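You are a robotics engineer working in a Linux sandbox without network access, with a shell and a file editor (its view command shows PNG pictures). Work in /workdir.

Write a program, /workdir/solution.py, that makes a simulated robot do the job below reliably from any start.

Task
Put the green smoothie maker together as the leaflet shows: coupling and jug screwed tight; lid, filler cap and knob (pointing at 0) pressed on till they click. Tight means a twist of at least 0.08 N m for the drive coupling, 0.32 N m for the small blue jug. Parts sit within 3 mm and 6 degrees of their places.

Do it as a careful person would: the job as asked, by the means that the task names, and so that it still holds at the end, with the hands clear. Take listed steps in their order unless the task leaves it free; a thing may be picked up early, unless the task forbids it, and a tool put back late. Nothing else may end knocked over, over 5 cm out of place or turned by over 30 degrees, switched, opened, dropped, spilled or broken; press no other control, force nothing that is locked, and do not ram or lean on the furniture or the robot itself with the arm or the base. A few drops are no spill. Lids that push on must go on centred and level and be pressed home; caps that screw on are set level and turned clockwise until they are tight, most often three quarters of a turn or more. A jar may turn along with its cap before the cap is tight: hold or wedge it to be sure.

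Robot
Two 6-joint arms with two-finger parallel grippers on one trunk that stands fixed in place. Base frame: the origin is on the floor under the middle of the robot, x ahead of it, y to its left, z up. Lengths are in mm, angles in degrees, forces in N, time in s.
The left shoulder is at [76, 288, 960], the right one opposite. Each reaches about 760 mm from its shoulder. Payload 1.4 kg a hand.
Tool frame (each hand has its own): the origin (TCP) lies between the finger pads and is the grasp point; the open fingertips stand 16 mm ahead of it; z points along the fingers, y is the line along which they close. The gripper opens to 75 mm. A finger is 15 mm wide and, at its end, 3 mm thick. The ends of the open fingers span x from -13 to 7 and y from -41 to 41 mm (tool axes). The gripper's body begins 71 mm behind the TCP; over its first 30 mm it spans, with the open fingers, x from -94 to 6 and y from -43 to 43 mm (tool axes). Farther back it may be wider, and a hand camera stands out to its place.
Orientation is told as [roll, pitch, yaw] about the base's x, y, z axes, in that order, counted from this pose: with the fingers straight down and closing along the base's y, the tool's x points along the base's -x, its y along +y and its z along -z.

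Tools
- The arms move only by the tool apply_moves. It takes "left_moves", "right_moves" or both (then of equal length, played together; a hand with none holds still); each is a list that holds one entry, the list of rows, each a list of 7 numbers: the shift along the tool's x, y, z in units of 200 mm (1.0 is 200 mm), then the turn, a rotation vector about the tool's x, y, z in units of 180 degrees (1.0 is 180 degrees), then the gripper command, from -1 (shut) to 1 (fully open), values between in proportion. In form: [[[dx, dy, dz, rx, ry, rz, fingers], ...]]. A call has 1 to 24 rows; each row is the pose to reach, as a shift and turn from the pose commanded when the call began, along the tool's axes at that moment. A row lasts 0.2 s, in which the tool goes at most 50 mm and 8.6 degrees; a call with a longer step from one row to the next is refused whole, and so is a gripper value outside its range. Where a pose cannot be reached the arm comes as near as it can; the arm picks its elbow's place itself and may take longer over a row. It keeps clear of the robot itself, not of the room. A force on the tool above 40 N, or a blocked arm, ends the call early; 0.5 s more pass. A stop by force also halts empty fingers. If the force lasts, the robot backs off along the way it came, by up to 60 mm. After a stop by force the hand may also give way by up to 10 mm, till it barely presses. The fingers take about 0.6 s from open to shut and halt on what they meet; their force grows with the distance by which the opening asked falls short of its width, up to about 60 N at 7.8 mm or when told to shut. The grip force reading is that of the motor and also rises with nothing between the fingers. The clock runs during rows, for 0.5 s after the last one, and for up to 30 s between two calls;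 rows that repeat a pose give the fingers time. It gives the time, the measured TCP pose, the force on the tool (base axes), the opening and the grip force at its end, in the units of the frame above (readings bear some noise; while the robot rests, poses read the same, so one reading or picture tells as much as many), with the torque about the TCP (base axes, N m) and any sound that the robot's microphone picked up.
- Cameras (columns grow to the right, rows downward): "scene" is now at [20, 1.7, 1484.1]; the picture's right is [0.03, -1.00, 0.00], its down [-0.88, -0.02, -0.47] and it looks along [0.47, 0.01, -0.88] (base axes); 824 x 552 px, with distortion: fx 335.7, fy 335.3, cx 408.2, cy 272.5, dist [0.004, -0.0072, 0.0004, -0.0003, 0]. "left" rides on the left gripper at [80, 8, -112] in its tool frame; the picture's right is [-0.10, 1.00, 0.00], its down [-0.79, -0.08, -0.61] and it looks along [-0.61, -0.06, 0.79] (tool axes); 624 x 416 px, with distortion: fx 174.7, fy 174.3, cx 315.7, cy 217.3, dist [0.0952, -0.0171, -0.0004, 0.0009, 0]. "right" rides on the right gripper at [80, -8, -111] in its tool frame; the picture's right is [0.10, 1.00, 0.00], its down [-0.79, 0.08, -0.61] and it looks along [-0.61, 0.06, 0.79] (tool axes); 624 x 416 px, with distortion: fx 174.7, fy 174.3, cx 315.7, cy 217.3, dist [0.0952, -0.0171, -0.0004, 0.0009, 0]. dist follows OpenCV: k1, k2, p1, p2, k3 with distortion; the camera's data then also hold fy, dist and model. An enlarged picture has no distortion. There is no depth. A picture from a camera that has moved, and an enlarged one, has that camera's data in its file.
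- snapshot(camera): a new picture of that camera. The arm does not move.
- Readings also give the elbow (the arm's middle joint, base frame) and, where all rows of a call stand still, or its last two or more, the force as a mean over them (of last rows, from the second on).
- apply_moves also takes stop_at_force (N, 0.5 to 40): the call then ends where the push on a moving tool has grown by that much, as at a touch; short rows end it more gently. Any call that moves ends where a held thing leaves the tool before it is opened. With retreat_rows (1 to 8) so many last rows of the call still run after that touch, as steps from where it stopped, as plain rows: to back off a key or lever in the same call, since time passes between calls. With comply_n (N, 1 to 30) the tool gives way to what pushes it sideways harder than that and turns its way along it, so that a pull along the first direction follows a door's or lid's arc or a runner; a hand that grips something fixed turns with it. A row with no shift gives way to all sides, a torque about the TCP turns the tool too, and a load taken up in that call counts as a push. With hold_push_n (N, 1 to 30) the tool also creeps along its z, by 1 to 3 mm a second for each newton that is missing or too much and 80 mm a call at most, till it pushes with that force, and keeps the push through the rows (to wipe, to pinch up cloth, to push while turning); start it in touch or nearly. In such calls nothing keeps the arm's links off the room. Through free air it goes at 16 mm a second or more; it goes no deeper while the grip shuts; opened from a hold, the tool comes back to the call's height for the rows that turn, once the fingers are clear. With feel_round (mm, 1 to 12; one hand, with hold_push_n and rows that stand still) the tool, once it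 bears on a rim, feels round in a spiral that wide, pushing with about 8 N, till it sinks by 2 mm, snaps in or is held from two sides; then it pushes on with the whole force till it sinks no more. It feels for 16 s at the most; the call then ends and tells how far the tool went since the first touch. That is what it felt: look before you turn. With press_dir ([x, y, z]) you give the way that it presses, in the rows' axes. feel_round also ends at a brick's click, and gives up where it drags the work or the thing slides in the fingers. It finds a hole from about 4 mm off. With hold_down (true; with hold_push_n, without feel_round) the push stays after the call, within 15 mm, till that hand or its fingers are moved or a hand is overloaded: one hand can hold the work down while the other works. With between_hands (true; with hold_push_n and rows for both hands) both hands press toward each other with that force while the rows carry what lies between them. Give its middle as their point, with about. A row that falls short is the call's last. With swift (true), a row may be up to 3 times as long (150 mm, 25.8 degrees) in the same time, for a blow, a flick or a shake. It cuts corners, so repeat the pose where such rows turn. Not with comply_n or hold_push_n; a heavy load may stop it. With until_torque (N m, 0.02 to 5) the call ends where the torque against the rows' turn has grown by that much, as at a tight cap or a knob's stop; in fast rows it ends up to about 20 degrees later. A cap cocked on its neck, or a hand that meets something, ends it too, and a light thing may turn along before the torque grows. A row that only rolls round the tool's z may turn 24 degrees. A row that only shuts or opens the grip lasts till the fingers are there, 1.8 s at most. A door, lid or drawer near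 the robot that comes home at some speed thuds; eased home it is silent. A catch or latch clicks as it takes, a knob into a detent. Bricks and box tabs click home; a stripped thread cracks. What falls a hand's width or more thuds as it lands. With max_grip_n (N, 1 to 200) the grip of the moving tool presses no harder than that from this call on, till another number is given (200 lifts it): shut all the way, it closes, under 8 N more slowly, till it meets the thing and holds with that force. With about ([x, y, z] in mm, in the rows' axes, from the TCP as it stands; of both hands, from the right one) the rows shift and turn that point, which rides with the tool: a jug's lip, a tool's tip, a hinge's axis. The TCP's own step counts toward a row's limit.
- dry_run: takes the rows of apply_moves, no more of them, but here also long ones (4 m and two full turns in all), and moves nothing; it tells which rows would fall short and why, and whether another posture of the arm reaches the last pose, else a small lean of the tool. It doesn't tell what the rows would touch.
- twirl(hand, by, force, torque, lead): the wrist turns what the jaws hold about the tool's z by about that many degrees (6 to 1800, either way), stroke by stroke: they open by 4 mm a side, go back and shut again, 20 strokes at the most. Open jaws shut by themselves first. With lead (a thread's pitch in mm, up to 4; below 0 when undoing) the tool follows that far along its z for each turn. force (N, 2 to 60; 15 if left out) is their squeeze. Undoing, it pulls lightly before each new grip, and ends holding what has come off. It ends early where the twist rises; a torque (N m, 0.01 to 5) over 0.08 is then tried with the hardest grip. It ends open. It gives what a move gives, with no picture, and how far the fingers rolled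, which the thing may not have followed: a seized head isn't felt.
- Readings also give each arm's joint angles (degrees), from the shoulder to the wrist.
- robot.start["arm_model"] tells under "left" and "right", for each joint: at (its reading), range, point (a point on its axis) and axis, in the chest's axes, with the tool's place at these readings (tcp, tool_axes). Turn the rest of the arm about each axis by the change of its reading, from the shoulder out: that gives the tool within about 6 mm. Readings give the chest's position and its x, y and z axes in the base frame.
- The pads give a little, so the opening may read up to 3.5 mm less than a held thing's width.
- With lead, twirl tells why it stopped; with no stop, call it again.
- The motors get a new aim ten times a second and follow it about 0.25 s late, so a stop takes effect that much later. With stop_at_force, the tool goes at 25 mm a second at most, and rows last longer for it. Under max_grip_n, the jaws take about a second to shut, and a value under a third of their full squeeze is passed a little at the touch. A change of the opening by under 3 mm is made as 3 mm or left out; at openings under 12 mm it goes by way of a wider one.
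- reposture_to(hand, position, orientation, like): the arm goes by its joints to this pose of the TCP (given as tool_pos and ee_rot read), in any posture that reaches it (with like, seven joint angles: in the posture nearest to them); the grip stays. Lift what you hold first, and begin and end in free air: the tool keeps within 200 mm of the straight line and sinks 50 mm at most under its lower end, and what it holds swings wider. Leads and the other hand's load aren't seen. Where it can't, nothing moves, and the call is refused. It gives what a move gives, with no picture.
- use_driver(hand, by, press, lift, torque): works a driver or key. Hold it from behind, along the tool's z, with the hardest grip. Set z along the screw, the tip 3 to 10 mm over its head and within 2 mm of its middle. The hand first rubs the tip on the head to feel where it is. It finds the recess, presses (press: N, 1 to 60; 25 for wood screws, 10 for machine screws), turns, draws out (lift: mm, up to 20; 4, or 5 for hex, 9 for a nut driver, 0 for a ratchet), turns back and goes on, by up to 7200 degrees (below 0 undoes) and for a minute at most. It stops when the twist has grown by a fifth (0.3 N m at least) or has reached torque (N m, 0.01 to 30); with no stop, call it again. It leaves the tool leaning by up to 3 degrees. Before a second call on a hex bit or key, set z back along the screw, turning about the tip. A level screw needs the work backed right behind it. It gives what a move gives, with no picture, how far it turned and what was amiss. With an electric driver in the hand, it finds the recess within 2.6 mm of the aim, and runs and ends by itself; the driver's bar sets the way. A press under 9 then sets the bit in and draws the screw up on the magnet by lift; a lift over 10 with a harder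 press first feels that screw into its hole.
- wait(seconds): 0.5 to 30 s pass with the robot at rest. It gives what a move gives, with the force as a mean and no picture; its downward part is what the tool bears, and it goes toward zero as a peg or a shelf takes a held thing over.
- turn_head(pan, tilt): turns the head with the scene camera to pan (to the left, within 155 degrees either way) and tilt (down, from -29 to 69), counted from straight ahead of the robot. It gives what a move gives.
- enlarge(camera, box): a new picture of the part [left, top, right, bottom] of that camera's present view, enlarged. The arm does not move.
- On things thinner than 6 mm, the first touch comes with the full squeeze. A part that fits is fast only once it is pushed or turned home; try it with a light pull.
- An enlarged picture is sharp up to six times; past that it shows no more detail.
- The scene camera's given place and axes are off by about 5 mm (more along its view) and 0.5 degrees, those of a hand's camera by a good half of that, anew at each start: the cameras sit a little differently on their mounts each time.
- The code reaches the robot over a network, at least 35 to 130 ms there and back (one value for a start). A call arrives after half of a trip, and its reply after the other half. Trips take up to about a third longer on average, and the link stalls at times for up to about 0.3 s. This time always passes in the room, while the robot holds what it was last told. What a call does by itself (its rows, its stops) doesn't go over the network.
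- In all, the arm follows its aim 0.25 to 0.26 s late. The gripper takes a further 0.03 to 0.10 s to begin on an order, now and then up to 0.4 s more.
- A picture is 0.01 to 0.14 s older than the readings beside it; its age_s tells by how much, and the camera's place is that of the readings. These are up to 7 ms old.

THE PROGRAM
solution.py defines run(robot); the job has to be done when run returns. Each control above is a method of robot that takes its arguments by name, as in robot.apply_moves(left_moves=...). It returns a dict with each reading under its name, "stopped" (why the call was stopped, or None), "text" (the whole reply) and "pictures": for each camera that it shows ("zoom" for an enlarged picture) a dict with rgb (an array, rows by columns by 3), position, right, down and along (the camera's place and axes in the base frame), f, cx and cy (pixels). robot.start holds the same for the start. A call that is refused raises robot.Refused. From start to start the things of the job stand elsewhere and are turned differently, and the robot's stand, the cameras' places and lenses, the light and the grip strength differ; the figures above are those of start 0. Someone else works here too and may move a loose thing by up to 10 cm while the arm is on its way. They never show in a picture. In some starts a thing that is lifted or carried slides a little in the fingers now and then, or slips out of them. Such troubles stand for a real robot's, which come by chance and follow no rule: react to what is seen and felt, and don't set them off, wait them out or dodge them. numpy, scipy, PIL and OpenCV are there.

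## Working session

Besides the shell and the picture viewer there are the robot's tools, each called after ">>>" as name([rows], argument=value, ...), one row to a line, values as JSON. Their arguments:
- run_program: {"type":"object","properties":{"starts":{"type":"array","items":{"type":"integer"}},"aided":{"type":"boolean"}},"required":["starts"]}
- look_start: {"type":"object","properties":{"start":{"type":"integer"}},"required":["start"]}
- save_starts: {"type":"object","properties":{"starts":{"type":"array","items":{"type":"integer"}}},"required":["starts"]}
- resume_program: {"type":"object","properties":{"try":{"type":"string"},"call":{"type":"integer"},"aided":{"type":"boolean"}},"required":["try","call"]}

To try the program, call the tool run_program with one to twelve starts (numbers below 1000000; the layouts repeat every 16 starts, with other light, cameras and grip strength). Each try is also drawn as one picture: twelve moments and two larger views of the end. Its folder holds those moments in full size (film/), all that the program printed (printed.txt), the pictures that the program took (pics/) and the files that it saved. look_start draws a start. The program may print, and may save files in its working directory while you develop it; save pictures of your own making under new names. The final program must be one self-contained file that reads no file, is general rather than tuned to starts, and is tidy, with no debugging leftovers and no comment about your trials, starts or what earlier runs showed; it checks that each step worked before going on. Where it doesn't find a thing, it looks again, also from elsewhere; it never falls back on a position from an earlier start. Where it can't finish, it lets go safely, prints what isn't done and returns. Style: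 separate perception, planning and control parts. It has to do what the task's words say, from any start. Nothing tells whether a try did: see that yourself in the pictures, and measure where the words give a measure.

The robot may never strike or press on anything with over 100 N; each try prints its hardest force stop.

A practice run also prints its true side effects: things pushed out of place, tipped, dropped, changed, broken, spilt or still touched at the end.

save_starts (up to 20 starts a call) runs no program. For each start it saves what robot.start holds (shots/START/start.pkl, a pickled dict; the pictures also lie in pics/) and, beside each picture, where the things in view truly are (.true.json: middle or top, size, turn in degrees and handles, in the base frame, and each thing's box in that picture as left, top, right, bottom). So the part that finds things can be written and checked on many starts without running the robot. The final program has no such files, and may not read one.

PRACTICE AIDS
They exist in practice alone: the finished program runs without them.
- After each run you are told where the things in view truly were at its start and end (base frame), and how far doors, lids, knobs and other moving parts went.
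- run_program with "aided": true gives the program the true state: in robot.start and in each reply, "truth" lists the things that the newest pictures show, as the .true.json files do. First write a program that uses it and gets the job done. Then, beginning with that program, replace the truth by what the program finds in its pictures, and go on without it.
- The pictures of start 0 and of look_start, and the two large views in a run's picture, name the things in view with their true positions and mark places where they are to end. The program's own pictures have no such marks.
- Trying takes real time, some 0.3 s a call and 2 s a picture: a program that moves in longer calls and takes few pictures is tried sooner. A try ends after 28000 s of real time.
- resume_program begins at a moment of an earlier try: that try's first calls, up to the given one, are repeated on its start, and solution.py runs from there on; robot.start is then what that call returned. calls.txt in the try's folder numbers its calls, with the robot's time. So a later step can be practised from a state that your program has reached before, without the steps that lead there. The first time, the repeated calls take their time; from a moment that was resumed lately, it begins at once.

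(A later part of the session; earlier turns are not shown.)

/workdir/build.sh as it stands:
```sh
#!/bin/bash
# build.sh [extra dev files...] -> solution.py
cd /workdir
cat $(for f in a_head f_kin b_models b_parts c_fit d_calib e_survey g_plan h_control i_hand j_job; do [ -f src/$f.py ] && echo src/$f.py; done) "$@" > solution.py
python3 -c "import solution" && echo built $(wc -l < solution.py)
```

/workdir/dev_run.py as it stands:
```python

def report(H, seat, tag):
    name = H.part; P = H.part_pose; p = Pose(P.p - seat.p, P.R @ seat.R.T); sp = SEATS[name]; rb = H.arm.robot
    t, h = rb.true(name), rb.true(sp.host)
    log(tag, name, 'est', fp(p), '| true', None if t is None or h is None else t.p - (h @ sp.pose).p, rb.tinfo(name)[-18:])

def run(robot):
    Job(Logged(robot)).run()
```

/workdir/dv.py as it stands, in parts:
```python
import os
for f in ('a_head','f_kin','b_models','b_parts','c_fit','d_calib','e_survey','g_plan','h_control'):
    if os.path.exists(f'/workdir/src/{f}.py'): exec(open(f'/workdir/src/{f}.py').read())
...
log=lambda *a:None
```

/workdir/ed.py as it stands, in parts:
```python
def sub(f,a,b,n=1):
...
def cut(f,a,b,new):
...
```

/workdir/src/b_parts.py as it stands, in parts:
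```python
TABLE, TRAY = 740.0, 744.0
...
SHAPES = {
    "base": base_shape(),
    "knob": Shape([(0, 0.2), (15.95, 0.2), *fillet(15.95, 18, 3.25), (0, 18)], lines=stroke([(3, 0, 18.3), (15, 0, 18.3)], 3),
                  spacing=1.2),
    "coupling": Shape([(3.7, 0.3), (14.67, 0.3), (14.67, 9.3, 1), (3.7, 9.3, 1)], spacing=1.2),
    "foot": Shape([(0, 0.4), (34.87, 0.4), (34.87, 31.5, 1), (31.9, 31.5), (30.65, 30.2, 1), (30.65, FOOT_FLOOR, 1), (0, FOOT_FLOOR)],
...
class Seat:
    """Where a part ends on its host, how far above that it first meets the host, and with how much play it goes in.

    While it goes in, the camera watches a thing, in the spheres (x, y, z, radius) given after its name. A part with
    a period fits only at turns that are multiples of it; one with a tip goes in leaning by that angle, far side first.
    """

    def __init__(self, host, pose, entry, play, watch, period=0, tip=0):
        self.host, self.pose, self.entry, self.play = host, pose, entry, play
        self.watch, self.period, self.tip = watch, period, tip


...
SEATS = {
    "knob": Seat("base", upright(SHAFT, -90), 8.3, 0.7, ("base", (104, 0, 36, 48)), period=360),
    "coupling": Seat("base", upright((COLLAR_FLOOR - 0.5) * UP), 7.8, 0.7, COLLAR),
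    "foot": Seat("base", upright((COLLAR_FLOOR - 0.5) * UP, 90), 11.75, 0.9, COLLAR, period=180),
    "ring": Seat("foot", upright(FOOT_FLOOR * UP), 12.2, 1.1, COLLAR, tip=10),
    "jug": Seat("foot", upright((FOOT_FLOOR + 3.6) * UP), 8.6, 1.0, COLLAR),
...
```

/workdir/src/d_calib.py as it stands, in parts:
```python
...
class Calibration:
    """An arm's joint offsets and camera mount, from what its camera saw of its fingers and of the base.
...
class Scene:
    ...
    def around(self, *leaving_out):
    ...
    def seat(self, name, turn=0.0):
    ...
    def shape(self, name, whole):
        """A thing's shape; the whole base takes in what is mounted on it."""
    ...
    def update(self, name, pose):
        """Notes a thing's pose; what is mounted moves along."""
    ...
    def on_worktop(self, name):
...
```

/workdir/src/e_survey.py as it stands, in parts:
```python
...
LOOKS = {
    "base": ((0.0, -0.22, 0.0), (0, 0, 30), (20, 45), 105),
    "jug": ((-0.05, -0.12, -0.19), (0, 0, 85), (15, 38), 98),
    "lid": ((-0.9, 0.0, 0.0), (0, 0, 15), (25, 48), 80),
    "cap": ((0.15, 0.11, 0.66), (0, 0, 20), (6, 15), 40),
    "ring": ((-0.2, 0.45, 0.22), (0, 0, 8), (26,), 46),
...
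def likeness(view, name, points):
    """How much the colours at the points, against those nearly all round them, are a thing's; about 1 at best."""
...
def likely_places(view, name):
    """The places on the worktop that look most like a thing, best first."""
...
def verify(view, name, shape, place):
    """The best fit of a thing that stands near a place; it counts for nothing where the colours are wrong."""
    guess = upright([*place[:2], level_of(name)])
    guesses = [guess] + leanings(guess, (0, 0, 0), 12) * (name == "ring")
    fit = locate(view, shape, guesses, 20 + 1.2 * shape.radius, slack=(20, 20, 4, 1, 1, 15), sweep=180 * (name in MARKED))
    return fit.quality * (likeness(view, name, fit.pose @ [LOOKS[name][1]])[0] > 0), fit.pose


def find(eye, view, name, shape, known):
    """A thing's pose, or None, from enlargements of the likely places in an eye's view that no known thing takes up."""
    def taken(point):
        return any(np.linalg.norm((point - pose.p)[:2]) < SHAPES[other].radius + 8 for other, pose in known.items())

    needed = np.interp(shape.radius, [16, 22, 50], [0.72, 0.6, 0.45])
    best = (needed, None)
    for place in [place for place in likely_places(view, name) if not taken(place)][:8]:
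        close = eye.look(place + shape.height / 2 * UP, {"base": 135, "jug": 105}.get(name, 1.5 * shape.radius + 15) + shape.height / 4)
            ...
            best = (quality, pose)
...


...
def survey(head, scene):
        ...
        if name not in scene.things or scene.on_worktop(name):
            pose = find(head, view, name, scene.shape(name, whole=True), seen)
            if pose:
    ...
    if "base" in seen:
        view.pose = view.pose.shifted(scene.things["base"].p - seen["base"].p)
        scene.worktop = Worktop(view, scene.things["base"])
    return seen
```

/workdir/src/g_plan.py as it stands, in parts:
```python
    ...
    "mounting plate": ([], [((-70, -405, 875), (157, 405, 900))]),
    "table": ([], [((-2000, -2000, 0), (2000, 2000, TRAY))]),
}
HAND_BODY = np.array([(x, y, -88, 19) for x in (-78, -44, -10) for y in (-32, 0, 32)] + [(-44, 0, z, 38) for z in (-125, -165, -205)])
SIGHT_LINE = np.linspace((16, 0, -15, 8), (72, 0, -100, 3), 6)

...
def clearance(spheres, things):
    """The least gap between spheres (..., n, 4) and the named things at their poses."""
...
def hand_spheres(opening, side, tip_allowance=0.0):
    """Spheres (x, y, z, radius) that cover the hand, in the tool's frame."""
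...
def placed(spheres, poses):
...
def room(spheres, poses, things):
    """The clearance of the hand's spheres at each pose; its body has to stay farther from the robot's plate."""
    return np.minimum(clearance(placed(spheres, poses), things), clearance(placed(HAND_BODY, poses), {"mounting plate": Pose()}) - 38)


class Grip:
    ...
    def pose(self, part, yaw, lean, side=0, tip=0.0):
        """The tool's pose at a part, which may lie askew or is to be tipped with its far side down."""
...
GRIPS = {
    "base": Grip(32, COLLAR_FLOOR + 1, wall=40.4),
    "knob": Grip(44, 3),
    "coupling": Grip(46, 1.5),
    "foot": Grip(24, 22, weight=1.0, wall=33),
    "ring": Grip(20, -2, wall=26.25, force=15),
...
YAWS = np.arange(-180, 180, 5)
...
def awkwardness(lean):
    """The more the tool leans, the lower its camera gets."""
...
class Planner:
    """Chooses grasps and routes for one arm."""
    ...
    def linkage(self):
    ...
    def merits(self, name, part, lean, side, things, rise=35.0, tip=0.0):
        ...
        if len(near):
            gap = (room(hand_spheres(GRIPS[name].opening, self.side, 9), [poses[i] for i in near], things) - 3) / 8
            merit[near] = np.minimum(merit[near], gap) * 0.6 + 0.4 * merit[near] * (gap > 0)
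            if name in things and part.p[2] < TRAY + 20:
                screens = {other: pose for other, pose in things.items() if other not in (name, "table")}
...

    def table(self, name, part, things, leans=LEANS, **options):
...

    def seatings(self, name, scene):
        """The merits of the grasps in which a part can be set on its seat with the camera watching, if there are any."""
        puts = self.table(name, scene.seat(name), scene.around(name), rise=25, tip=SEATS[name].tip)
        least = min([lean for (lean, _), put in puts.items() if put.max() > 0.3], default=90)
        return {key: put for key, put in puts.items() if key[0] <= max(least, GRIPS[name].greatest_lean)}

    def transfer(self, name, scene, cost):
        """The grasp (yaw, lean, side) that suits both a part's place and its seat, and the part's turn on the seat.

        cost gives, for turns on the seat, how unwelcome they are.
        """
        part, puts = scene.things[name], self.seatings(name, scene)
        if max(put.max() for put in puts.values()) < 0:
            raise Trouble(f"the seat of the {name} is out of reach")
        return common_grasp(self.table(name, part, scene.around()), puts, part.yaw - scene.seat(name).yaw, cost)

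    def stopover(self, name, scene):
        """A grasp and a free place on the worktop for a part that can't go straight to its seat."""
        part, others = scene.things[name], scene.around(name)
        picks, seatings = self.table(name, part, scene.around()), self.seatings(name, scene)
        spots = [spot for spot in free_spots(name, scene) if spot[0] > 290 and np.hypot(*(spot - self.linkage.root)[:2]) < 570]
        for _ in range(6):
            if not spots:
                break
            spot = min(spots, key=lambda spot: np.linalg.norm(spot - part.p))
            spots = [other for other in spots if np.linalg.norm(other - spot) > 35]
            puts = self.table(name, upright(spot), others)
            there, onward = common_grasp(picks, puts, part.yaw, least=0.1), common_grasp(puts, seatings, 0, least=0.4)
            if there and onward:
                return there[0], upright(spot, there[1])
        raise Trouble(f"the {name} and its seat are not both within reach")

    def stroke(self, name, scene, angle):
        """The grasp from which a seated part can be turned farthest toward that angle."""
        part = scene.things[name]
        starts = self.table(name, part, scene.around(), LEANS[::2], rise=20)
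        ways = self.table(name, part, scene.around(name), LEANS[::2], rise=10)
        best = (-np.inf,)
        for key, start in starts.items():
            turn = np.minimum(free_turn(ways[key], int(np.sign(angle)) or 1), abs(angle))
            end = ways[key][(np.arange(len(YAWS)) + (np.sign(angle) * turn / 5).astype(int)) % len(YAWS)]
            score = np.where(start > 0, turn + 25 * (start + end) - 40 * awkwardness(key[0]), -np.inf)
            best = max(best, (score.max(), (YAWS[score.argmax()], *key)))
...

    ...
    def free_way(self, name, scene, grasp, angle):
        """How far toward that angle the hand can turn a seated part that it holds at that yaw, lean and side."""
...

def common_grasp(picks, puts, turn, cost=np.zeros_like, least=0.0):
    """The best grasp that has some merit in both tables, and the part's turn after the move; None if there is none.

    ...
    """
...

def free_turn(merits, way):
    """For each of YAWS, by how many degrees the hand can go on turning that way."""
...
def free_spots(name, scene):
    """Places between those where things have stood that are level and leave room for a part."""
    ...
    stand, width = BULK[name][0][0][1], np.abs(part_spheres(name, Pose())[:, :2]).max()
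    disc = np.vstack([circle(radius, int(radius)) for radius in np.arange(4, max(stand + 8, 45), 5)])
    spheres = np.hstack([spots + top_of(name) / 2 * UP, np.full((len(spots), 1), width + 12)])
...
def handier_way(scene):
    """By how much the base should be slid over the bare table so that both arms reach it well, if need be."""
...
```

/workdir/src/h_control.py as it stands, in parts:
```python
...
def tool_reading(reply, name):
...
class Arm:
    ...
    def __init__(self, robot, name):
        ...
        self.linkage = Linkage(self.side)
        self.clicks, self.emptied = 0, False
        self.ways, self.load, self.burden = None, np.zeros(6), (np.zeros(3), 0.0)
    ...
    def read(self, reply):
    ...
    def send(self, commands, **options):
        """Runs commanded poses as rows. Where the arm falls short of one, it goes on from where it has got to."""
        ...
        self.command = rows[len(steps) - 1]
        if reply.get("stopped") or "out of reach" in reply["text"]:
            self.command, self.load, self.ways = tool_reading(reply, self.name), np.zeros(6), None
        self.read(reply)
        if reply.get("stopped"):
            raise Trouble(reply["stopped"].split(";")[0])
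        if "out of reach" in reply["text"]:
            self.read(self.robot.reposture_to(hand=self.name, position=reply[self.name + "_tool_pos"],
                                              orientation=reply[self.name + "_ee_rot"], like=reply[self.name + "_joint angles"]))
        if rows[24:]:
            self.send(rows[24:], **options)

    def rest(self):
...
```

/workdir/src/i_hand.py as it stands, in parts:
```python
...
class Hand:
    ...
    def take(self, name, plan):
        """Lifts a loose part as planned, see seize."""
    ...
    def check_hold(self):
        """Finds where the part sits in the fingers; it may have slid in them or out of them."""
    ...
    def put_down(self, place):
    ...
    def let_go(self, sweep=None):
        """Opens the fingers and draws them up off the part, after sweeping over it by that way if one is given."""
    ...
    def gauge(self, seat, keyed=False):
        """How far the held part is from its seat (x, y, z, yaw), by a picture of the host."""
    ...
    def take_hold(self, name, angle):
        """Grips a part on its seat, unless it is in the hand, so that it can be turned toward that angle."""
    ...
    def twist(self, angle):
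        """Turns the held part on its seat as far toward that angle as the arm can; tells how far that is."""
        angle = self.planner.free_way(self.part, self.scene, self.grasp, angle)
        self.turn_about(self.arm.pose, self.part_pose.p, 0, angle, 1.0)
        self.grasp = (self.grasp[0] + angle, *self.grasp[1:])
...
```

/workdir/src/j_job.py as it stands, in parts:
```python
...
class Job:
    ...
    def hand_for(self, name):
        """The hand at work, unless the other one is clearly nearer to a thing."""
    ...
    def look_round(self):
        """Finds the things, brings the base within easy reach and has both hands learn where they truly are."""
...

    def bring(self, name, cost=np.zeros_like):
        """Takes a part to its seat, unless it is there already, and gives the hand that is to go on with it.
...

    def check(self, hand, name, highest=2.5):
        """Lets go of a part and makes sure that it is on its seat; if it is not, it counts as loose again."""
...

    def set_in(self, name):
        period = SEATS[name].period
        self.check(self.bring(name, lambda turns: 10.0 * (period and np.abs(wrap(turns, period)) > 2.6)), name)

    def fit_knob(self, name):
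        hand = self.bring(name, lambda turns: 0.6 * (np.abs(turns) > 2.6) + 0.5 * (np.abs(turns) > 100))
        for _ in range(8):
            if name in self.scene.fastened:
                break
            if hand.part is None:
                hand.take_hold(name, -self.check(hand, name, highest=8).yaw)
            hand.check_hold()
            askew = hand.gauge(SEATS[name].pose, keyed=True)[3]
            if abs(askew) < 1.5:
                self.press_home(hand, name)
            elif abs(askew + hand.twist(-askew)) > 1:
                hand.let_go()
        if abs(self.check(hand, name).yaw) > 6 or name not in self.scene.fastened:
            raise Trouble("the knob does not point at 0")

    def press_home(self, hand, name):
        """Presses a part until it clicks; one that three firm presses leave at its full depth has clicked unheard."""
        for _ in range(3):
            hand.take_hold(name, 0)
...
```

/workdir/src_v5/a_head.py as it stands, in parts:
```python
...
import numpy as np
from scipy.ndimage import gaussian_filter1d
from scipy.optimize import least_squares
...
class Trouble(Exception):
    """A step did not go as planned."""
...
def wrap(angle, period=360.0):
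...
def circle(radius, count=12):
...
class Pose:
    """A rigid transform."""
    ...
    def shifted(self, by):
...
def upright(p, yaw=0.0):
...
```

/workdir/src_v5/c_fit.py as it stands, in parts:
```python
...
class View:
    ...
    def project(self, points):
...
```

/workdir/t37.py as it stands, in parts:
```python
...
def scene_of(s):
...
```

```bash
cd /workdir && rm -rf src_v6 && cp -r src src_v6 && cat ed.py && cat > /tmp/e.py <<'E'
from ed import *
sub('g_plan','''    "table": ([], [((-2000, -2000, 0), (2000, 2000, TRAY))]),
}
HAND_BODY = np.array([(x, y, -88, 19) for x in (-78, -44, -10) for y in (-32, 0, 32)] + [(-44, 0, z, 38) for z in (-125, -165, -205)])
''','''    "guard zone": ([], [((-200, -405, 782), (163, 405, 921))]),
    "table": ([], [((-2000, -2000, 0), (2000, 2000, TRAY))]),
}
HAND_BODY = np.array([(x, y, -88, 19) for x in (-78, -44, -10) for y in (-32, 0, 32)] + [(-44, 0, z, 38) for z in (-125, -165, -205)])
GUARDED = np.array([(-14, -36, -16, 30), (-14, 36, -16, 30), (-65, -21, -165, 81), (-65, 21, -165, 81)], float)
''')
sub('g_plan','''    """The clearance of the hand's spheres at each pose; its body has to stay farther from the robot's plate."""
    return np.minimum(clearance(placed(spheres, poses), things), clearance(placed(HAND_BODY, poses), {"mounting plate": Pose()}) - 38)
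''','''    """The clearance of the hand's spheres at each pose; the robot also guards a zone round its plate against the hand."""
    return np.minimum(clearance(placed(spheres, poses), things), clearance(placed(GUARDED, poses), {"guard zone": Pose()}))
''')
sub('g_plan','''            gap = (room(hand_spheres(GRIPS[name].opening, self.side, 9), [poses[i] for i in near], things) - 3) / 8
''','''            gap = (room(hand_spheres(GRIPS[name].opening, self.side, 9), [poses[i] for i in near], things) - 3) / 8
''')
sub('g_plan','if name in things and part.p[2] < TRAY + 20:','if part.p[2] < TRAY + 50:')
cut('g_plan','    def seatings(self, name, scene):','    def stroke(self','''    def seatings(self, name, scene):
        """The merits of the grasps in which a part can be set on its seat with the camera watching, if there are any."""
        puts = self.table(name, scene.seat(name), scene.around(name), rise=25, tip=SEATS[name].tip)
        least = min([lean for (lean, _), put in puts.items() if put.max() > 0.3], default=90)
        return {key: put * outlook(name, scene) for key, put in puts.items() if key[0] <= max(least, GRIPS[name].greatest_lean)}

    def transfer(self, name, scene):
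        """The grasp (yaw, lean, side) that suits both a part's place and its seat, and the part's turn on the seat; or None."""
        part, puts, period = scene.things[name], self.seatings(name, scene), SEATS[name].period
        if max(put.max() for put in puts.values()) < 0:
            raise Trouble(f"the seat of the {name} is out of reach")
        scores, grasps = common_grasps(self.table(name, part, scene.around()), puts)
        turns = wrap(part.yaw - scene.seat(name).yaw + YAWS)
        scores[np.abs(misfit(turns, period)) > 2.6] = -np.inf
        best = scores.argmax()
        log('plan', name, scores[best], grasps[best], turns[best])  # dev
        return (grasps[best], turns[best] - misfit(turns[best], period)) if scores[best] > -4 else None

    def stopover(self, name, scene):
        """A grasp and a free place on the worktop, with the right turn, for a part that can't go straight to its seat."""
        part, seatings = scene.things[name], self.seatings(name, scene)
        picks = self.table(name, part, scene.around())
        spots = [upright([*part.p[:2], TRAY]).p] * scene.on_worktop(name) + list(free_spots(name, scene))
        spots = [spot for spot in spots if spot[0] > 290 and np.hypot(*(spot - self.linkage.root)[:2]) < 570]
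        turns = part.yaw - scene.seat(name).yaw + YAWS[:, None] + YAWS
        for _ in range(6):
            if not spots:
                break
            spot = min(spots, key=lambda spot: np.linalg.norm(spot - part.p))
            spots = [other for other in spots if np.linalg.norm(other - spot) > 35]
            puts = self.table(name, upright(spot), scene.around(name))
            there, grasps = common_grasps(picks, puts, least=0.1)
            onward = minimum_filter1d(common_grasps(puts, seatings, least=0.3)[0], 5, mode="wrap")
            scores = (there[:, None] + onward - 0.1 * np.abs(misfit(turns, SEATS[name].period))).max(axis=1)
            best = scores.argmax()
            log('plan stop', name, spot, scores[best], grasps[best], YAWS[best])  # dev
            if np.isfinite(scores[best]):
                return grasps[best], upright(spot, part.yaw + YAWS[best])
        raise Trouble(f"the {name} and its seat are not both within reach")

''')
sub('g_plan','''            score = np.where(start > 0, turn + 25 * (start + end) - 40 * awkwardness(key[0]), -np.inf)''','''            score = np.where(start > 0, (turn + 25 * (start + end)) * outlook(name, scene) - 40 * awkwardness(key[0]), -np.inf)''')
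cut('g_plan','def common_grasp(picks','def free_turn(','''def outlook(name, scene):
    """For each of YAWS: 1 where the camera has a good view of a part's seat, else a small weight."""
    toward, spread = SEATS[name].sector
    return np.where(np.abs(wrap(YAWS + 180 - scene.seat(name).yaw - toward)) <= spread, 1.0, 0.2)


def misfit(turn, period):
    """By how much a part's turn on its seat is off the nearest one that fits."""
    return wrap(turn, period) if period else 0 * turn


def common_grasps(picks, puts, least=0.0):
    """For each of YAWS as the hand's turn on the way: the score of the best grasp that has merit in both tables, and that grasp."""
    keys = sorted(picks.keys() & puts.keys())
    ends = (np.arange(len(YAWS))[:, None] + YAWS // 5) % len(YAWS)
    scores = []
    for key in keys:
        pick, put = picks[key][:, None], puts[key][ends]
        both = np.minimum(pick, put)
        scores.append(np.where(both > least, both + 0.1 * (pick + put) - awkwardness(key[0]), -np.inf))
    scores = np.vstack(scores)
    return scores.max(axis=0), [(YAWS[row % len(YAWS)], *keys[row // len(YAWS)]) for row in scores.argmax(axis=0)]


''')
sub('a_head','import gaussian_filter1d','import gaussian_filter1d, minimum_filter1d')
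sub('b_parts','''    While it goes in, the camera watches a thing, in the spheres (x, y, z, radius) given after its name. A part with
    a period fits only at turns that are multiples of it; one with a tip goes in leaning by that angle, far side first.
    """

    def __init__(self, host, pose, entry, play, watch, period=0, tip=0):
        self.host, self.pose, self.entry, self.play = host, pose, entry, play
        self.watch, self.period, self.tip = watch, period, tip
''','''    While it goes in, the camera watches a thing, in the spheres (x, y, z, radius) given after its name, best from within
    a sector (bearing from the seat, spread). A part with a period fits only at turns that are multiples of it; one with
    a tip goes in leaning by that angle, far side first.
    """

    def __init__(self, host, pose, entry, play, watch, sector=(0, 180), period=0, tip=0):
        self.host, self.pose, self.entry, self.play = host, pose, entry, play
        self.watch, self.sector, self.period, self.tip = watch, sector, period, tip
''')
sub('b_parts','("base", (104, 0, 36, 48)), period=360)','("base", (104, 0, 36, 48)), sector=(68, 100), period=360)')
# job
cut('j_job','    def bring(self, name','    def check(self','''    def bring(self, name):
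        """Takes a part to its seat, unless it is there already, and gives the hand that is to go on with it.

        A part that can't go straight there is first set down on the way.
        """
        for _ in range(3):
            hand = self.hand_for(name)
            if name in self.scene.mounted:
                return hand
            turn = hand.take(name, lambda: hand.planner.transfer(name, self.scene))
            if turn is not None:
                hand.set_in(turn)
                return hand
            self.look_round()
            hand = self.hand_for(name)
            hand.put_down(hand.take(name, lambda: hand.planner.stopover(name, self.scene)))
        raise Trouble(f"the {name} can't be brought to its seat")

''')
cut('j_job','    def set_in(self, name):','    def press_home(','''    def set_in(self, name):
        self.check(self.bring(name), name)

    def fit_knob(self, name):
        hand = self.bring(name)
        for _ in range(6):
            fast = name in self.scene.fastened
            if fast or hand.part is None:
                askew = self.check(hand, name, highest=2.5 if fast else 8).yaw
                if fast and abs(askew) < 4.5:
                    return
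                hand.take_hold(name, -askew)
            hand.check_hold()
            askew = hand.gauge(SEATS[name].pose, keyed=True)[3]
            if abs(askew) < 1.5 and not fast:
                self.press_home(hand, name)
            elif abs(askew + hand.twist(-askew)) > 1:
                hand.let_go()
        if hand.part is None and name not in self.scene.fastened:
            self.scene.mounted.remove(name)
        raise Trouble("the knob does not point at 0")

''')
sub('i_hand','''        angle = self.planner.free_way(self.part, self.scene, self.grasp, angle)
        self.turn_about''','''        free = abs(self.planner.free_way(self.part, self.scene, self.grasp, angle)) + 3
        angle = np.clip(angle, -free, free)
        self.turn_about''')
# control
sub('h_control','''        if reply.get("stopped") or "out of reach" in reply["text"]:
            self.command, self.load, self.ways = tool_reading(reply, self.name), np.zeros(6), None
        self.read(reply)
        if reply.get("stopped"):
            raise Trouble(reply["stopped"].split(";")[0])
        if "out of reach" in reply["text"]:
            self.read(self.robot.reposture_to(hand=self.name, position=reply[self.name + "_tool_pos"],
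                                              orientation=reply[self.name + "_ee_rot"], like=reply[self.name + "_joint angles"]))
        if rows[24:]:
            self.send(rows[24:], **options)
''','''        self.adrift = (self.adrift or "out of reach" in reply["text"]) and not reply.get("stopped")
        if reply.get("stopped") or self.adrift:
            self.command, self.load, self.ways = tool_reading(reply, self.name), np.zeros(6), None
        self.read(reply)
        if reply.get("stopped"):
            raise Trouble(reply["stopped"].split(";")[0])
        if self.adrift:
            self.anchor(reply)
        if rows[24:]:
            self.send(rows[24:], **options)

    def anchor(self, reply):
        """Makes the pose that was read the commanded one, which is not known exactly after a shortfall."""
        try:
            self.read(self.robot.reposture_to(hand=self.name, position=reply[self.name + "_tool_pos"],
                                              orientation=reply[self.name + "_ee_rot"], like=reply[self.name + "_joint angles"]))
            self.adrift = False
        except self.robot.Refused:
            self.adrift = True
''')
sub('h_control','self.clicks, self.emptied = 0, False','self.clicks, self.emptied, self.adrift = 0, False, False')
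# survey
sub('e_survey','''    return fit.quality * (likeness(view, name, fit.pose @ [LOOKS[name][1]])[0] > 0), fit.pose''','''    coloured = likeness(view, name, fit.pose @ [LOOKS[name][1]])[0] > 0
    return fit.quality * (coloured or name == "base" and fit.quality > 0.7), fit.pose''')
sub('e_survey','''    """The best fit of a thing that stands near a place; it counts for nothing where the colours are wrong."""''','''    """The best fit of a thing that stands near a place; it counts for nothing where the colours are wrong.

    The base's shape tells enough, and parts on it hide its colour.
    """''')
sub('e_survey','''def find(eye, view, name, shape, known):
    """A thing's pose, or None, from enlargements of the likely places in an eye's view that no known thing takes up."""''','''def find(eye, view, name, shape, known, last=None):
    """A thing's pose, or None, from enlargements of its last place and of likely ones that no known thing takes up."""''')
sub('e_survey','''    for place in [place for place in likely_places(view, name) if not taken(place)][:8]:''','''    places = [*([last.p] if last else []), *likely_places(view, name)]
    for place in [place for place in places if not taken(place)][:8]:''')
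sub('e_survey','scene.shape(name, whole=True), seen)','scene.shape(name, whole=True), seen, scene.things.get(name))')
sub('e_survey','''        view.pose = view.pose.shifted(scene.things["base"].p - seen["base"].p)
        scene.worktop''','''        view.pose = view.pose.shifted(scene.things["base"].p - seen["base"].p)
    if "base" in scene.things:
        scene.worktop''')
E
python3 /tmp/e.py && ./build.sh harness.py dev_run.py && cat > t38.py <<'E'
from t37 import *
np.set_printoptions(precision=1,suppress=True,linewidth=200)
for s in map(int,sys.argv[1:]):
    S,v=scene_of(s); w=handier_way(S)
    if w is not None: S.update('base',S.things['base'].shifted(w))
    out=[]
    for n in ('knob','coupling','foot','ring','jug','lid','cap'):
        if n not in S.things: out.append(n+' ?'); continue
        side=1 if S.things[n].p[1]>0 else -1
        P=Planner(Calibration(side,Pose())); t=time.time()
        try:
            for _ in range(3):
                r=P.transfer(n,S)
                if r is not None: break
                g,goal=P.stopover(n,S); out.append('%s STOP %s from %s to %s turn %.0f'%(n,np.array(g),S.things[n].p[:2],goal.p[:2],wrap(goal.yaw-S.things[n].yaw))); S.things[n]=goal
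            out.append('%s %s %.0f (%.1fs)'%(n,np.array(r[0]),r[1],time.time()-t))
        except Trouble as e: out.append('%s FAIL %s'%(n,e))
        S.things[n]=S.seat(n); S.mounted.append(n)
    print(s,S.things['base'].p[:2],' | '.join(out),flush=True)
E
cat dv.py | head -8; (python3 t38.py 0 2 3 9 1 4 > /tmp/a.txt & python3 t38.py 5 6 7 8 10 11 > /tmp/b.txt; wait); cat /tmp/a.txt /tmp/b.txt
```

```text
def sub(f,a,b,n=1):
    f=f if '/' in f else '/workdir/src/'+f+'.py'
    s=open(f).read(); assert s.count(a)>=1,(f,a); assert n==0 or s.count(a)==1,('ambiguous',f,a); open(f,'w').write(s.replace(a,b))
def cut(f,a,b,new):
    "replace from the line starting with a up to (not including) b"
    f='/workdir/src/'+f+'.py'; s=open(f).read(); i=s.index(a); j=s.index(b,i+len(a)) if b else len(s); open(f,'w').write(s[:i]+new+s[j:])
built 2178
import os
for f in ('a_head','f_kin','b_models','b_parts','c_fit','d_calib','e_survey','g_plan','h_control'):
    if os.path.exists(f'/workdir/src/{f}.py'): exec(open(f'/workdir/src/{f}.py').read())
_s=open('/workdir/devvis.py').read().split('\n',1)[1]
exec(_s)
log=lambda *a:None
5 [516.5 -97.8] knob [35 -5  0] 0 (1.0s) | coupling [-25  35   0] 73 (0.9s) | foot [-50  35   1] 180 (1.3s) | ring [-25  35   1] -27 (1.5s) | jug [-15  30  -1] 40 (1.4s) | lid [-5 35  0] 30 (0.9s) | cap [-25  35   0] 50 (0.9s)
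6 [466.3  -0.6] knob [75 25  0] 0 (1.1s) | coupling [-20  15   0] 59 (0.9s) | foot [-5 15  1] -180 (1.8s) | ring [-15  15  -1] -36 (2.2s) | jug [-5 30  1] 29 (1.9s) | lid [15 35  0] 4 (0.9s) | cap [-15  40   0] 34 (0.9s)
7 [515.7  -1.2] knob [-100   30    0] 0 (1.2s) | coupling [-15  25   0] 79 (0.8s) | foot [-45  25   1] -180 (1.8s) | ring [-15  25  -1] -11 (1.6s) | jug [ 0 35  1] 68 (1.4s) | lid [15 40  0] 28 (0.9s) | cap [-10  45   0] 53 (0.7s)
8 [512.5   0.3] knob [45 -5  0] 0 (1.1s) | coupling [-10  25   0] 58 (1.1s) | foot [-5 25  1] 0 (1.6s) | ring [-10  25  -1] -32 (1.8s) | jug [ 0 35  1] 40 (1.5s) | lid [15 40  0] 5 (0.9s) | cap [-5 45  0] 25 (0.9s)
10 [464.4  -0.9] knob [-45  20   0] 0 (1.2s) | coupling [-20  15   0] 70 (1.1s) | foot [30 15 -1] 180 (1.7s) | ring [-15  15  -1] -25 (2.0s) | jug [ 0 30  1] 38 (1.5s) | lid [15 35  0] 18 (0.8s) | cap [-10  35   0] 43 (0.9s)
11 [515.2 -86.4] knob [ 15 -15   0] 0 (0.9s) | coupling [-30  35   0] 74 (0.9s) | foot [15 35 -1] 0 (1.4s) | ring [-25  35  -1] -21 (1.6s) | jug [-15  30   1] 30 (1.6s) | lid [ 0 35  0] 10 (1.0s) | cap [-25  35   0] 35 (1.1s)Traceback (most recent call last):
  File "/workdir/t38.py", line 15, in <module>
    g,goal=P.stopover(n,S); out.append('%s STOP %s from %s to %s turn %.0f'%(n,np.array(g),S.things[n].p[:2],goal.p[:2],wrap(goal.yaw-S.things[n].yaw))); S.things[n]=goal
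           ~~~~~~~~~~^^^^^
  File "<string>", line 201, in stopover
TypeError: can't multiply sequence by non-int of type 'numpy.bool'
```

```bash
cd /workdir && cat > /tmp/e.py <<'E'
from ed import *
sub('g_plan','''        spots = [upright([*part.p[:2], TRAY]).p] * scene.on_worktop(name) + list(free_spots(name, scene))
''','''        spots = [*([np.append(part.p[:2], TRAY)] if scene.on_worktop(name) else []), *free_spots(name, scene)]
''')
E
python3 /tmp/e.py && ./build.sh harness.py dev_run.py && (python3 t38.py 0 2 3 > /tmp/a.txt & python3 t38.py 9 1 4 > /tmp/b.txt; wait); cat /tmp/a.txt /tmp/b.txt
```

```text
built 2178
0 [454.4  -1.1] knob FAIL the knob and its seat are not both within reach | coupling [-40  15   0] 106 (1.1s) | foot [-40  15   1] 180 (2.2s) | ring [-20  15  -1] -4 (2.1s) | jug FAIL the jug and its seat are not both within reach | lid [10 35  0] 45 (0.8s) | cap [ 0 40  0] 55 (0.6s)
2 [434.7 -20.8] knob FAIL the knob and its seat are not both within reach | coupling [-40  15   0] -91 (1.0s) | foot [-30  15   1] 0 (2.0s) | ring [-25  15  -1] 164 (2.2s) | jug FAIL the jug and its seat are not both within reach | lid [15 30  0] -163 (0.9s) | cap [ 0 30  0] -148 (0.6s)
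3 [384.6 -51.8] knob FAIL the knob and its seat are not both within reach | coupling [-40  15   0] -90 (1.1s) | foot [-25  15   1] 0 (1.9s) | ring [-25  10  -1] 165 (2.1s) | jug FAIL the jug and its seat are not both within reach | lid [15 25  0] -152 (0.8s) | cap [ 0 35  0] -137 (0.7s)
9 [423.6 -36.8] knob [40 45  0] 0 (0.9s) | coupling [-25  15   0] -121 (1.0s) | foot [ 0 20 -1] -180 (1.8s) | ring [-20  15  -1] 144 (2.0s) | jug [20 25  1] -156 (1.5s) | lid [ 5 30  0] -141 (0.8s) | cap [-20  30   0] -116 (0.7s)
1 [516.4  -4.5] knob [45 25  0] 0 (1.0s) | coupling [-15  25   0] 69 (0.9s) | foot [-30  25   1] -180 (1.5s) | ring [-15  25  -1] -21 (1.6s) | jug [-10  35  -1] 22 (1.4s) | lid [10 40  0] 27 (0.8s) | cap [-10  45   0] 47 (0.9s)
4 [517.1 -97.6] knob [-30  25   0] 0 (1.1s) | coupling [-30  35   0] 88 (0.9s) | foot [25 35 -1] -180 (2.0s) | ring [-25  35   1] -17 (1.6s) | jug [-15  30   1] 51 (1.2s) | lid [-5 35  0] 41 (0.9s) | cap [-25  35   0] 61 (0.9s)
```

```bash
cd /workdir && cat > t50.py <<'E'
from t37 import *
np.set_printoptions(precision=0,suppress=True,linewidth=200)
def rng(m,th):
    ys=YAWS[m>th]
    if not len(ys): return ''
    cuts=np.flatnonzero(np.diff(ys)>5)
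    return ','.join('%d..%d'%(a[0],a[-1]) for a in np.split(ys,cuts+1))+'(%.1f)'%m.max()
def show_t(t,th=0): return ' '.join('[%d] %s'%(k[0],rng(m,th)) for k,m in t.items() if m.max()>th and k[0]%10==5)
ims=[]
for s in map(int,sys.argv[1:]):
    S,v=scene_of(s); P=Planner(Calibration(1,Pose()))
    print(s,'pick',show_t(P.table('knob',S.things['knob'],S.around())))
    sp=free_spots('knob',S); sp2=[x for x in sp if x[0]>290 and np.hypot(*(x-P.linkage.root)[:2])<570]; print(len(sp),len(sp2),np.array(sp2)[:,:2].tolist()[:20] if sp2 else '')
    im=v.rgb[...,::-1].copy(); im[S.worktop.cluttered>0.5]//=2
    for u in v.project(sp).astype(int): cv2.circle(im,tuple(u),1,(0,255,255),-1)
    cv2.imwrite('/tmp/w%d.png'%s,im)
E
python3 t50.py 0 2 3; python3 mont.py /tmp/m.png 2 640 /tmp/w0.png /tmp/w2.png /tmp/w3.png
```

```text
0 pick [-35] -20..20(1.0)
6 0 
2 pick [-45] -20..-15(0.5) [-35] -55..35,55..55(1.2) [-25] -50..50(1.2) [-15] -50..-50(0.7)
3 0 
3 pick [-45] -70..-70,-20..-15(0.5) [-35] -70..-70,-40..5,35..70(1.1) [-25] -65..65(1.2) [-15] -60..-35,55..60(1.3) [-5] -55..-55(0.8) [45] -130..-130(0.3)
7 0 
```

View /tmp/m.png

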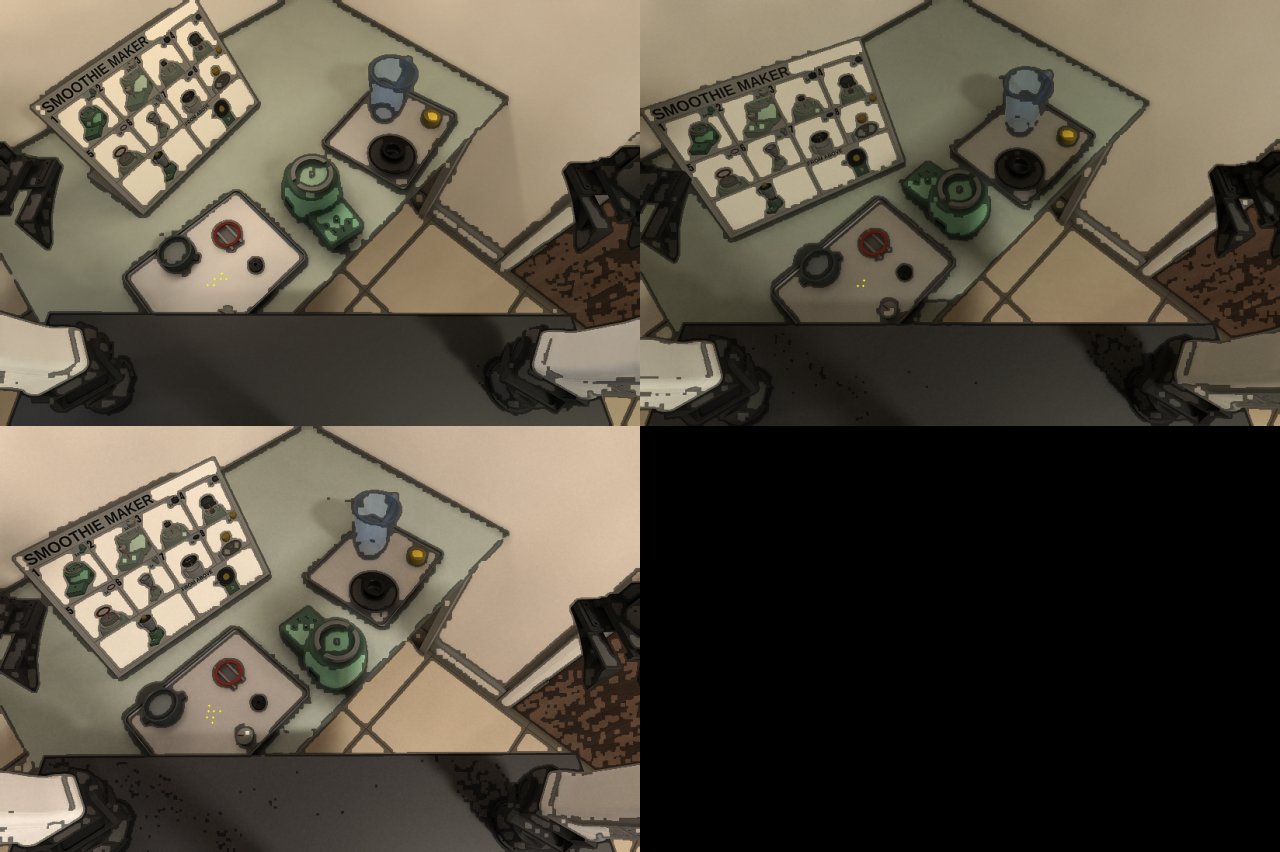

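```bash
cd /workdir && cat > /tmp/e.py <<'E'
from ed import *
sub('g_plan','''        spots = [spot for spot in spots if spot[0] > 290 and np.hypot(*(spot - self.linkage.root)[:2]) < 570]
''','''        spots = [spot for spot in spots if spot[0] > 230 + SHAPES[name].radius and np.hypot(*(spot - self.linkage.root)[:2]) < 570]
''')
sub('g_plan','np.arange(4, max(stand + 8, 45), 5)','np.arange(4, max(stand + 8, 35), 5)')
E
python3 /tmp/e.py && ./build.sh harness.py dev_run.py && cat > t50.py <<'E'
from t37 import *
np.set_printoptions(precision=0,suppress=True,linewidth=200)
def rng(m,th):
    ys=YAWS[m>th]
    if not len(ys): return ''
    cuts=np.flatnonzero(np.diff(ys)>5)
    return ','.join('%d..%d'%(a[0],a[-1]) for a in np.split(ys,cuts+1))+'(%.1f)'%m.max()
def show_t(t,th=0): return ' '.join('[%d] %s'%(k[0],rng(m,th)) for k,m in t.items() if m.max()>th and k[0]%10==5)
if __name__=='__main__':
 for s in map(int,sys.argv[1:]):
    S,v=scene_of(s); P=Planner(Calibration(1,Pose()))
    sp=free_spots('knob',S); sp2=[x for x in sp if x[0]>246 and np.hypot(*(x-P.linkage.root)[:2])<570]; print(s,len(sp),len(sp2),np.array(sp2)[:,:2].astype(int).tolist()[:30] if sp2 else '')
    print('  seat',show_t(P.seatings('knob',S),0.3))
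    try:
        g,goal=P.stopover('knob',S); print('  ',g,goal.p,goal.yaw-S.things['knob'].yaw); S.things['knob']=goal; print('  ',show_t(P.table('knob',goal,S.around())));print(P.transfer('knob',S))
    except Trouble as e: print(e)
E
python3 t50.py 0 2 3
```

```text
built 2178
0 29 18 [[248, 150], [248, 162], [248, 174], [248, 186], [248, 198], [248, 210], [248, 222], [260, 162], [260, 174], [260, 186], [260, 198], [260, 210], [272, 174], [272, 186], [272, 198], [272, 210], [284, 186], [284, 198]]
  seat [15] 20..45(1.1) [25] 0..55(1.3) [35] -20..50(1.3) [45] -40..45(1.3) [55] -45..35(1.2)
   (np.int64(-15), np.int64(-35), 0) [248. 162. 744.] -35.0
   [-45] -55..-50(0.5) [-35] -55..-45,5..20(1.1) [-25] -80..80(1.2) [-15] -75..75(1.3) [-5] -75..-25,35..75(1.3) [5] -65..-45,55..65(1.3) [35] -130..-115(1.0)
((np.int64(-60), np.int64(10), 0), np.float64(0.0))
2 12 11 [[248, 174], [260, 162], [260, 174], [260, 186], [260, 198], [272, 150], [272, 162], [272, 174], [272, 186], [284, 174], [284, 186]]
  seat [15] -140..-120(1.0) [25] -130..-95(1.2) [35] -120..-75(1.2) [45] -115..-60(1.2) [55] -115..-55(1.2)
   (np.int64(35), np.int64(-30), 0) [260. 162. 744.] -105.0
   [-45] -70..-65(0.5) [-35] -85..-50,-20..15(1.0) [-25] -85..25,55..85(1.2) [-15] -85..85(1.3) [-5] -80..80(1.3) [5] -80..-35,45..80(1.3) [15] -70..-40,50..70(1.3) [25] -135..-110(1.1) [35] -125..-100(1.2)
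((np.int64(-115), np.int64(30), 0), np.float64(0.0))
3 19 18 [[248, 186], [248, 198], [260, 186], [260, 198], [260, 210], [260, 222], [272, 174], [272, 186], [272, 198], [272, 210], [272, 222], [284, 174], [284, 186], [284, 198], [284, 210], [284, 222], [296, 210], [296, 222]]
  seat [15] -145..-125(1.0) [25] -140..-105(1.2) [35] -130..-85(1.3) [45] -125..-65(1.2) [55] -120..-60(1.2)
   (np.int64(55), np.int64(-20), 0) [248. 186. 744.] -130.0
   [-45] -60..-60(0.5) [-35] -80..25(1.2) [-25] -80..80(1.2) [-15] -75..75(1.3) [-5] -75..-25,35..75(1.3) [5] -65..-45,55..65(1.3) [35] -120..-115(0.7)
((np.int64(-115), np.int64(35), 0), np.float64(0.0))
```

```bash
cd /workdir && cat > /tmp/e.py <<'E'
from ed import *
cut('g_plan','''        for _ in range(6):
            if not spots:''','    def stroke(self','''        choices = []
        while spots and len(choices) < 5:
            spot = min(spots, key=lambda spot: np.linalg.norm(spot - part.p))
            spots = [other for other in spots if np.linalg.norm(other - spot) > 15 + SHAPES[name].radius / 2]
            puts = self.table(name, upright(spot), scene.around(name))
            there, grasps = common_grasps(picks, puts, least=0.1)
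            onward = minimum_filter1d(common_grasps(puts, seatings, least=0.3)[0], 5, mode="wrap")
            scores = (there[:, None] + onward - 0.1 * np.abs(misfit(turns, SEATS[name].period))).max(axis=1)
            best = scores.argmax()
            log('plan stop', name, spot, scores[best], grasps[best], YAWS[best])  # dev
            if np.isfinite(scores[best]):
                choices.append((scores[best] - 0.05 * len(choices), grasps[best], upright(spot, part.yaw + YAWS[best])))
        if not choices:
            raise Trouble(f"the {name} and its seat are not both within reach")
        return max(choices, key=lambda choice: choice[0])[1:]

''')
E
python3 /tmp/e.py && ./build.sh harness.py dev_run.py && python3 t50.py 0 2 3 | grep -v seat | cut -c1-250; python3 t42.py | cut -c1-200 | grep -v '^{'
```

```text
built 2179
0 29 18 [[248, 150], [248, 162], [248, 174], [248, 186], [248, 198], [248, 210], [248, 222], [260, 162], [260, 174], [260, 186], [260, 198], [260, 210], [272, 174], [272, 186], [272, 198], [272, 210], [284, 186], [284, 198]]
   (np.int64(-10), np.int64(-35), 0) [272. 198. 744.] -70.0
   [-45] -80..-80(0.7) [-35] -90..-70,-50..-50,-20..-5(1.1) [-25] -90..5,60..60,75..75(1.2) [-15] -90..10,50..85(1.3) [-5] -90..90(1.3) [5] -95..-20,30..90(1.3) [15] -115..-30,40..85(1.3) [25] -125..75(1.3) [35] -120..-85(1.3) [45] -100..-90(0.4)
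((np.int64(-100), np.int64(25), 0), np.float64(0.0))
2 12 11 [[248, 174], [260, 162], [260, 174], [260, 186], [260, 198], [272, 150], [272, 162], [272, 174], [272, 186], [284, 174], [284, 186]]
   (np.int64(-40), np.int64(-25), 0) [284. 174. 744.] -50.0
   [-45] -90..-85(0.6) [-35] -95..-80(1.1) [-25] -95..20(1.2) [-15] -95..25,60..95(1.3) [-5] -100..95(1.3) [5] -110..85(1.3) [15] -140..-15,25..80(1.3) [25] -130..70(1.3) [35] -120..-65,65..65(1.3) [45] -115..-105,-80..-80(0.4)
((np.int64(-70), np.int64(25), 0), np.float64(0.0))
3 19 18 [[248, 186], [248, 198], [260, 186], [260, 198], [260, 210], [260, 222], [272, 174], [272, 186], [272, 198], [272, 210], [272, 222], [284, 174], [284, 186], [284, 198], [284, 210], [284, 222], [296, 210], [296, 222]]
   (np.int64(-50), np.int64(-15), 0) [272. 174. 744.] 45.0
   [-45] -75..-75(0.6) [-35] -90..-60,-10..15(1.0) [-25] -90..90(1.2) [-15] -90..90(1.3) [-5] -90..90(1.3) [5] -95..-20,30..85(1.3) [15] -115..-30,40..80(1.3) [25] -130..70(1.3) [35] -125..-85(1.3) [45] -115..-115(0.3)
((np.int64(50), np.int64(20), 0), np.float64(0.0))
40
[[308.0, 102.0], [296.0, 114.0], [320.0, 102.0], [284.0, 126.0], [260.0, 138.0], [272.0, 138.0]] [472.3 476.5 478.8 481.3 481.5 486.6]
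(np.int64(30), np.int64(55), 1) [320. 102. 744.] -14.100000000000003
3.355994939804077
27
[[308.0, 90.0], [296.0, 102.0], [284.0, 114.0], [272.0, 126.0], [272.0, 138.0], [260.0, 150.0]] [462.2 466.2 470.7 475.8 486.6 492.4]
(np.int64(-10), np.int64(60), -1) [308.  90. 744.] 6.6000000000000005
2.0414466857910156
```

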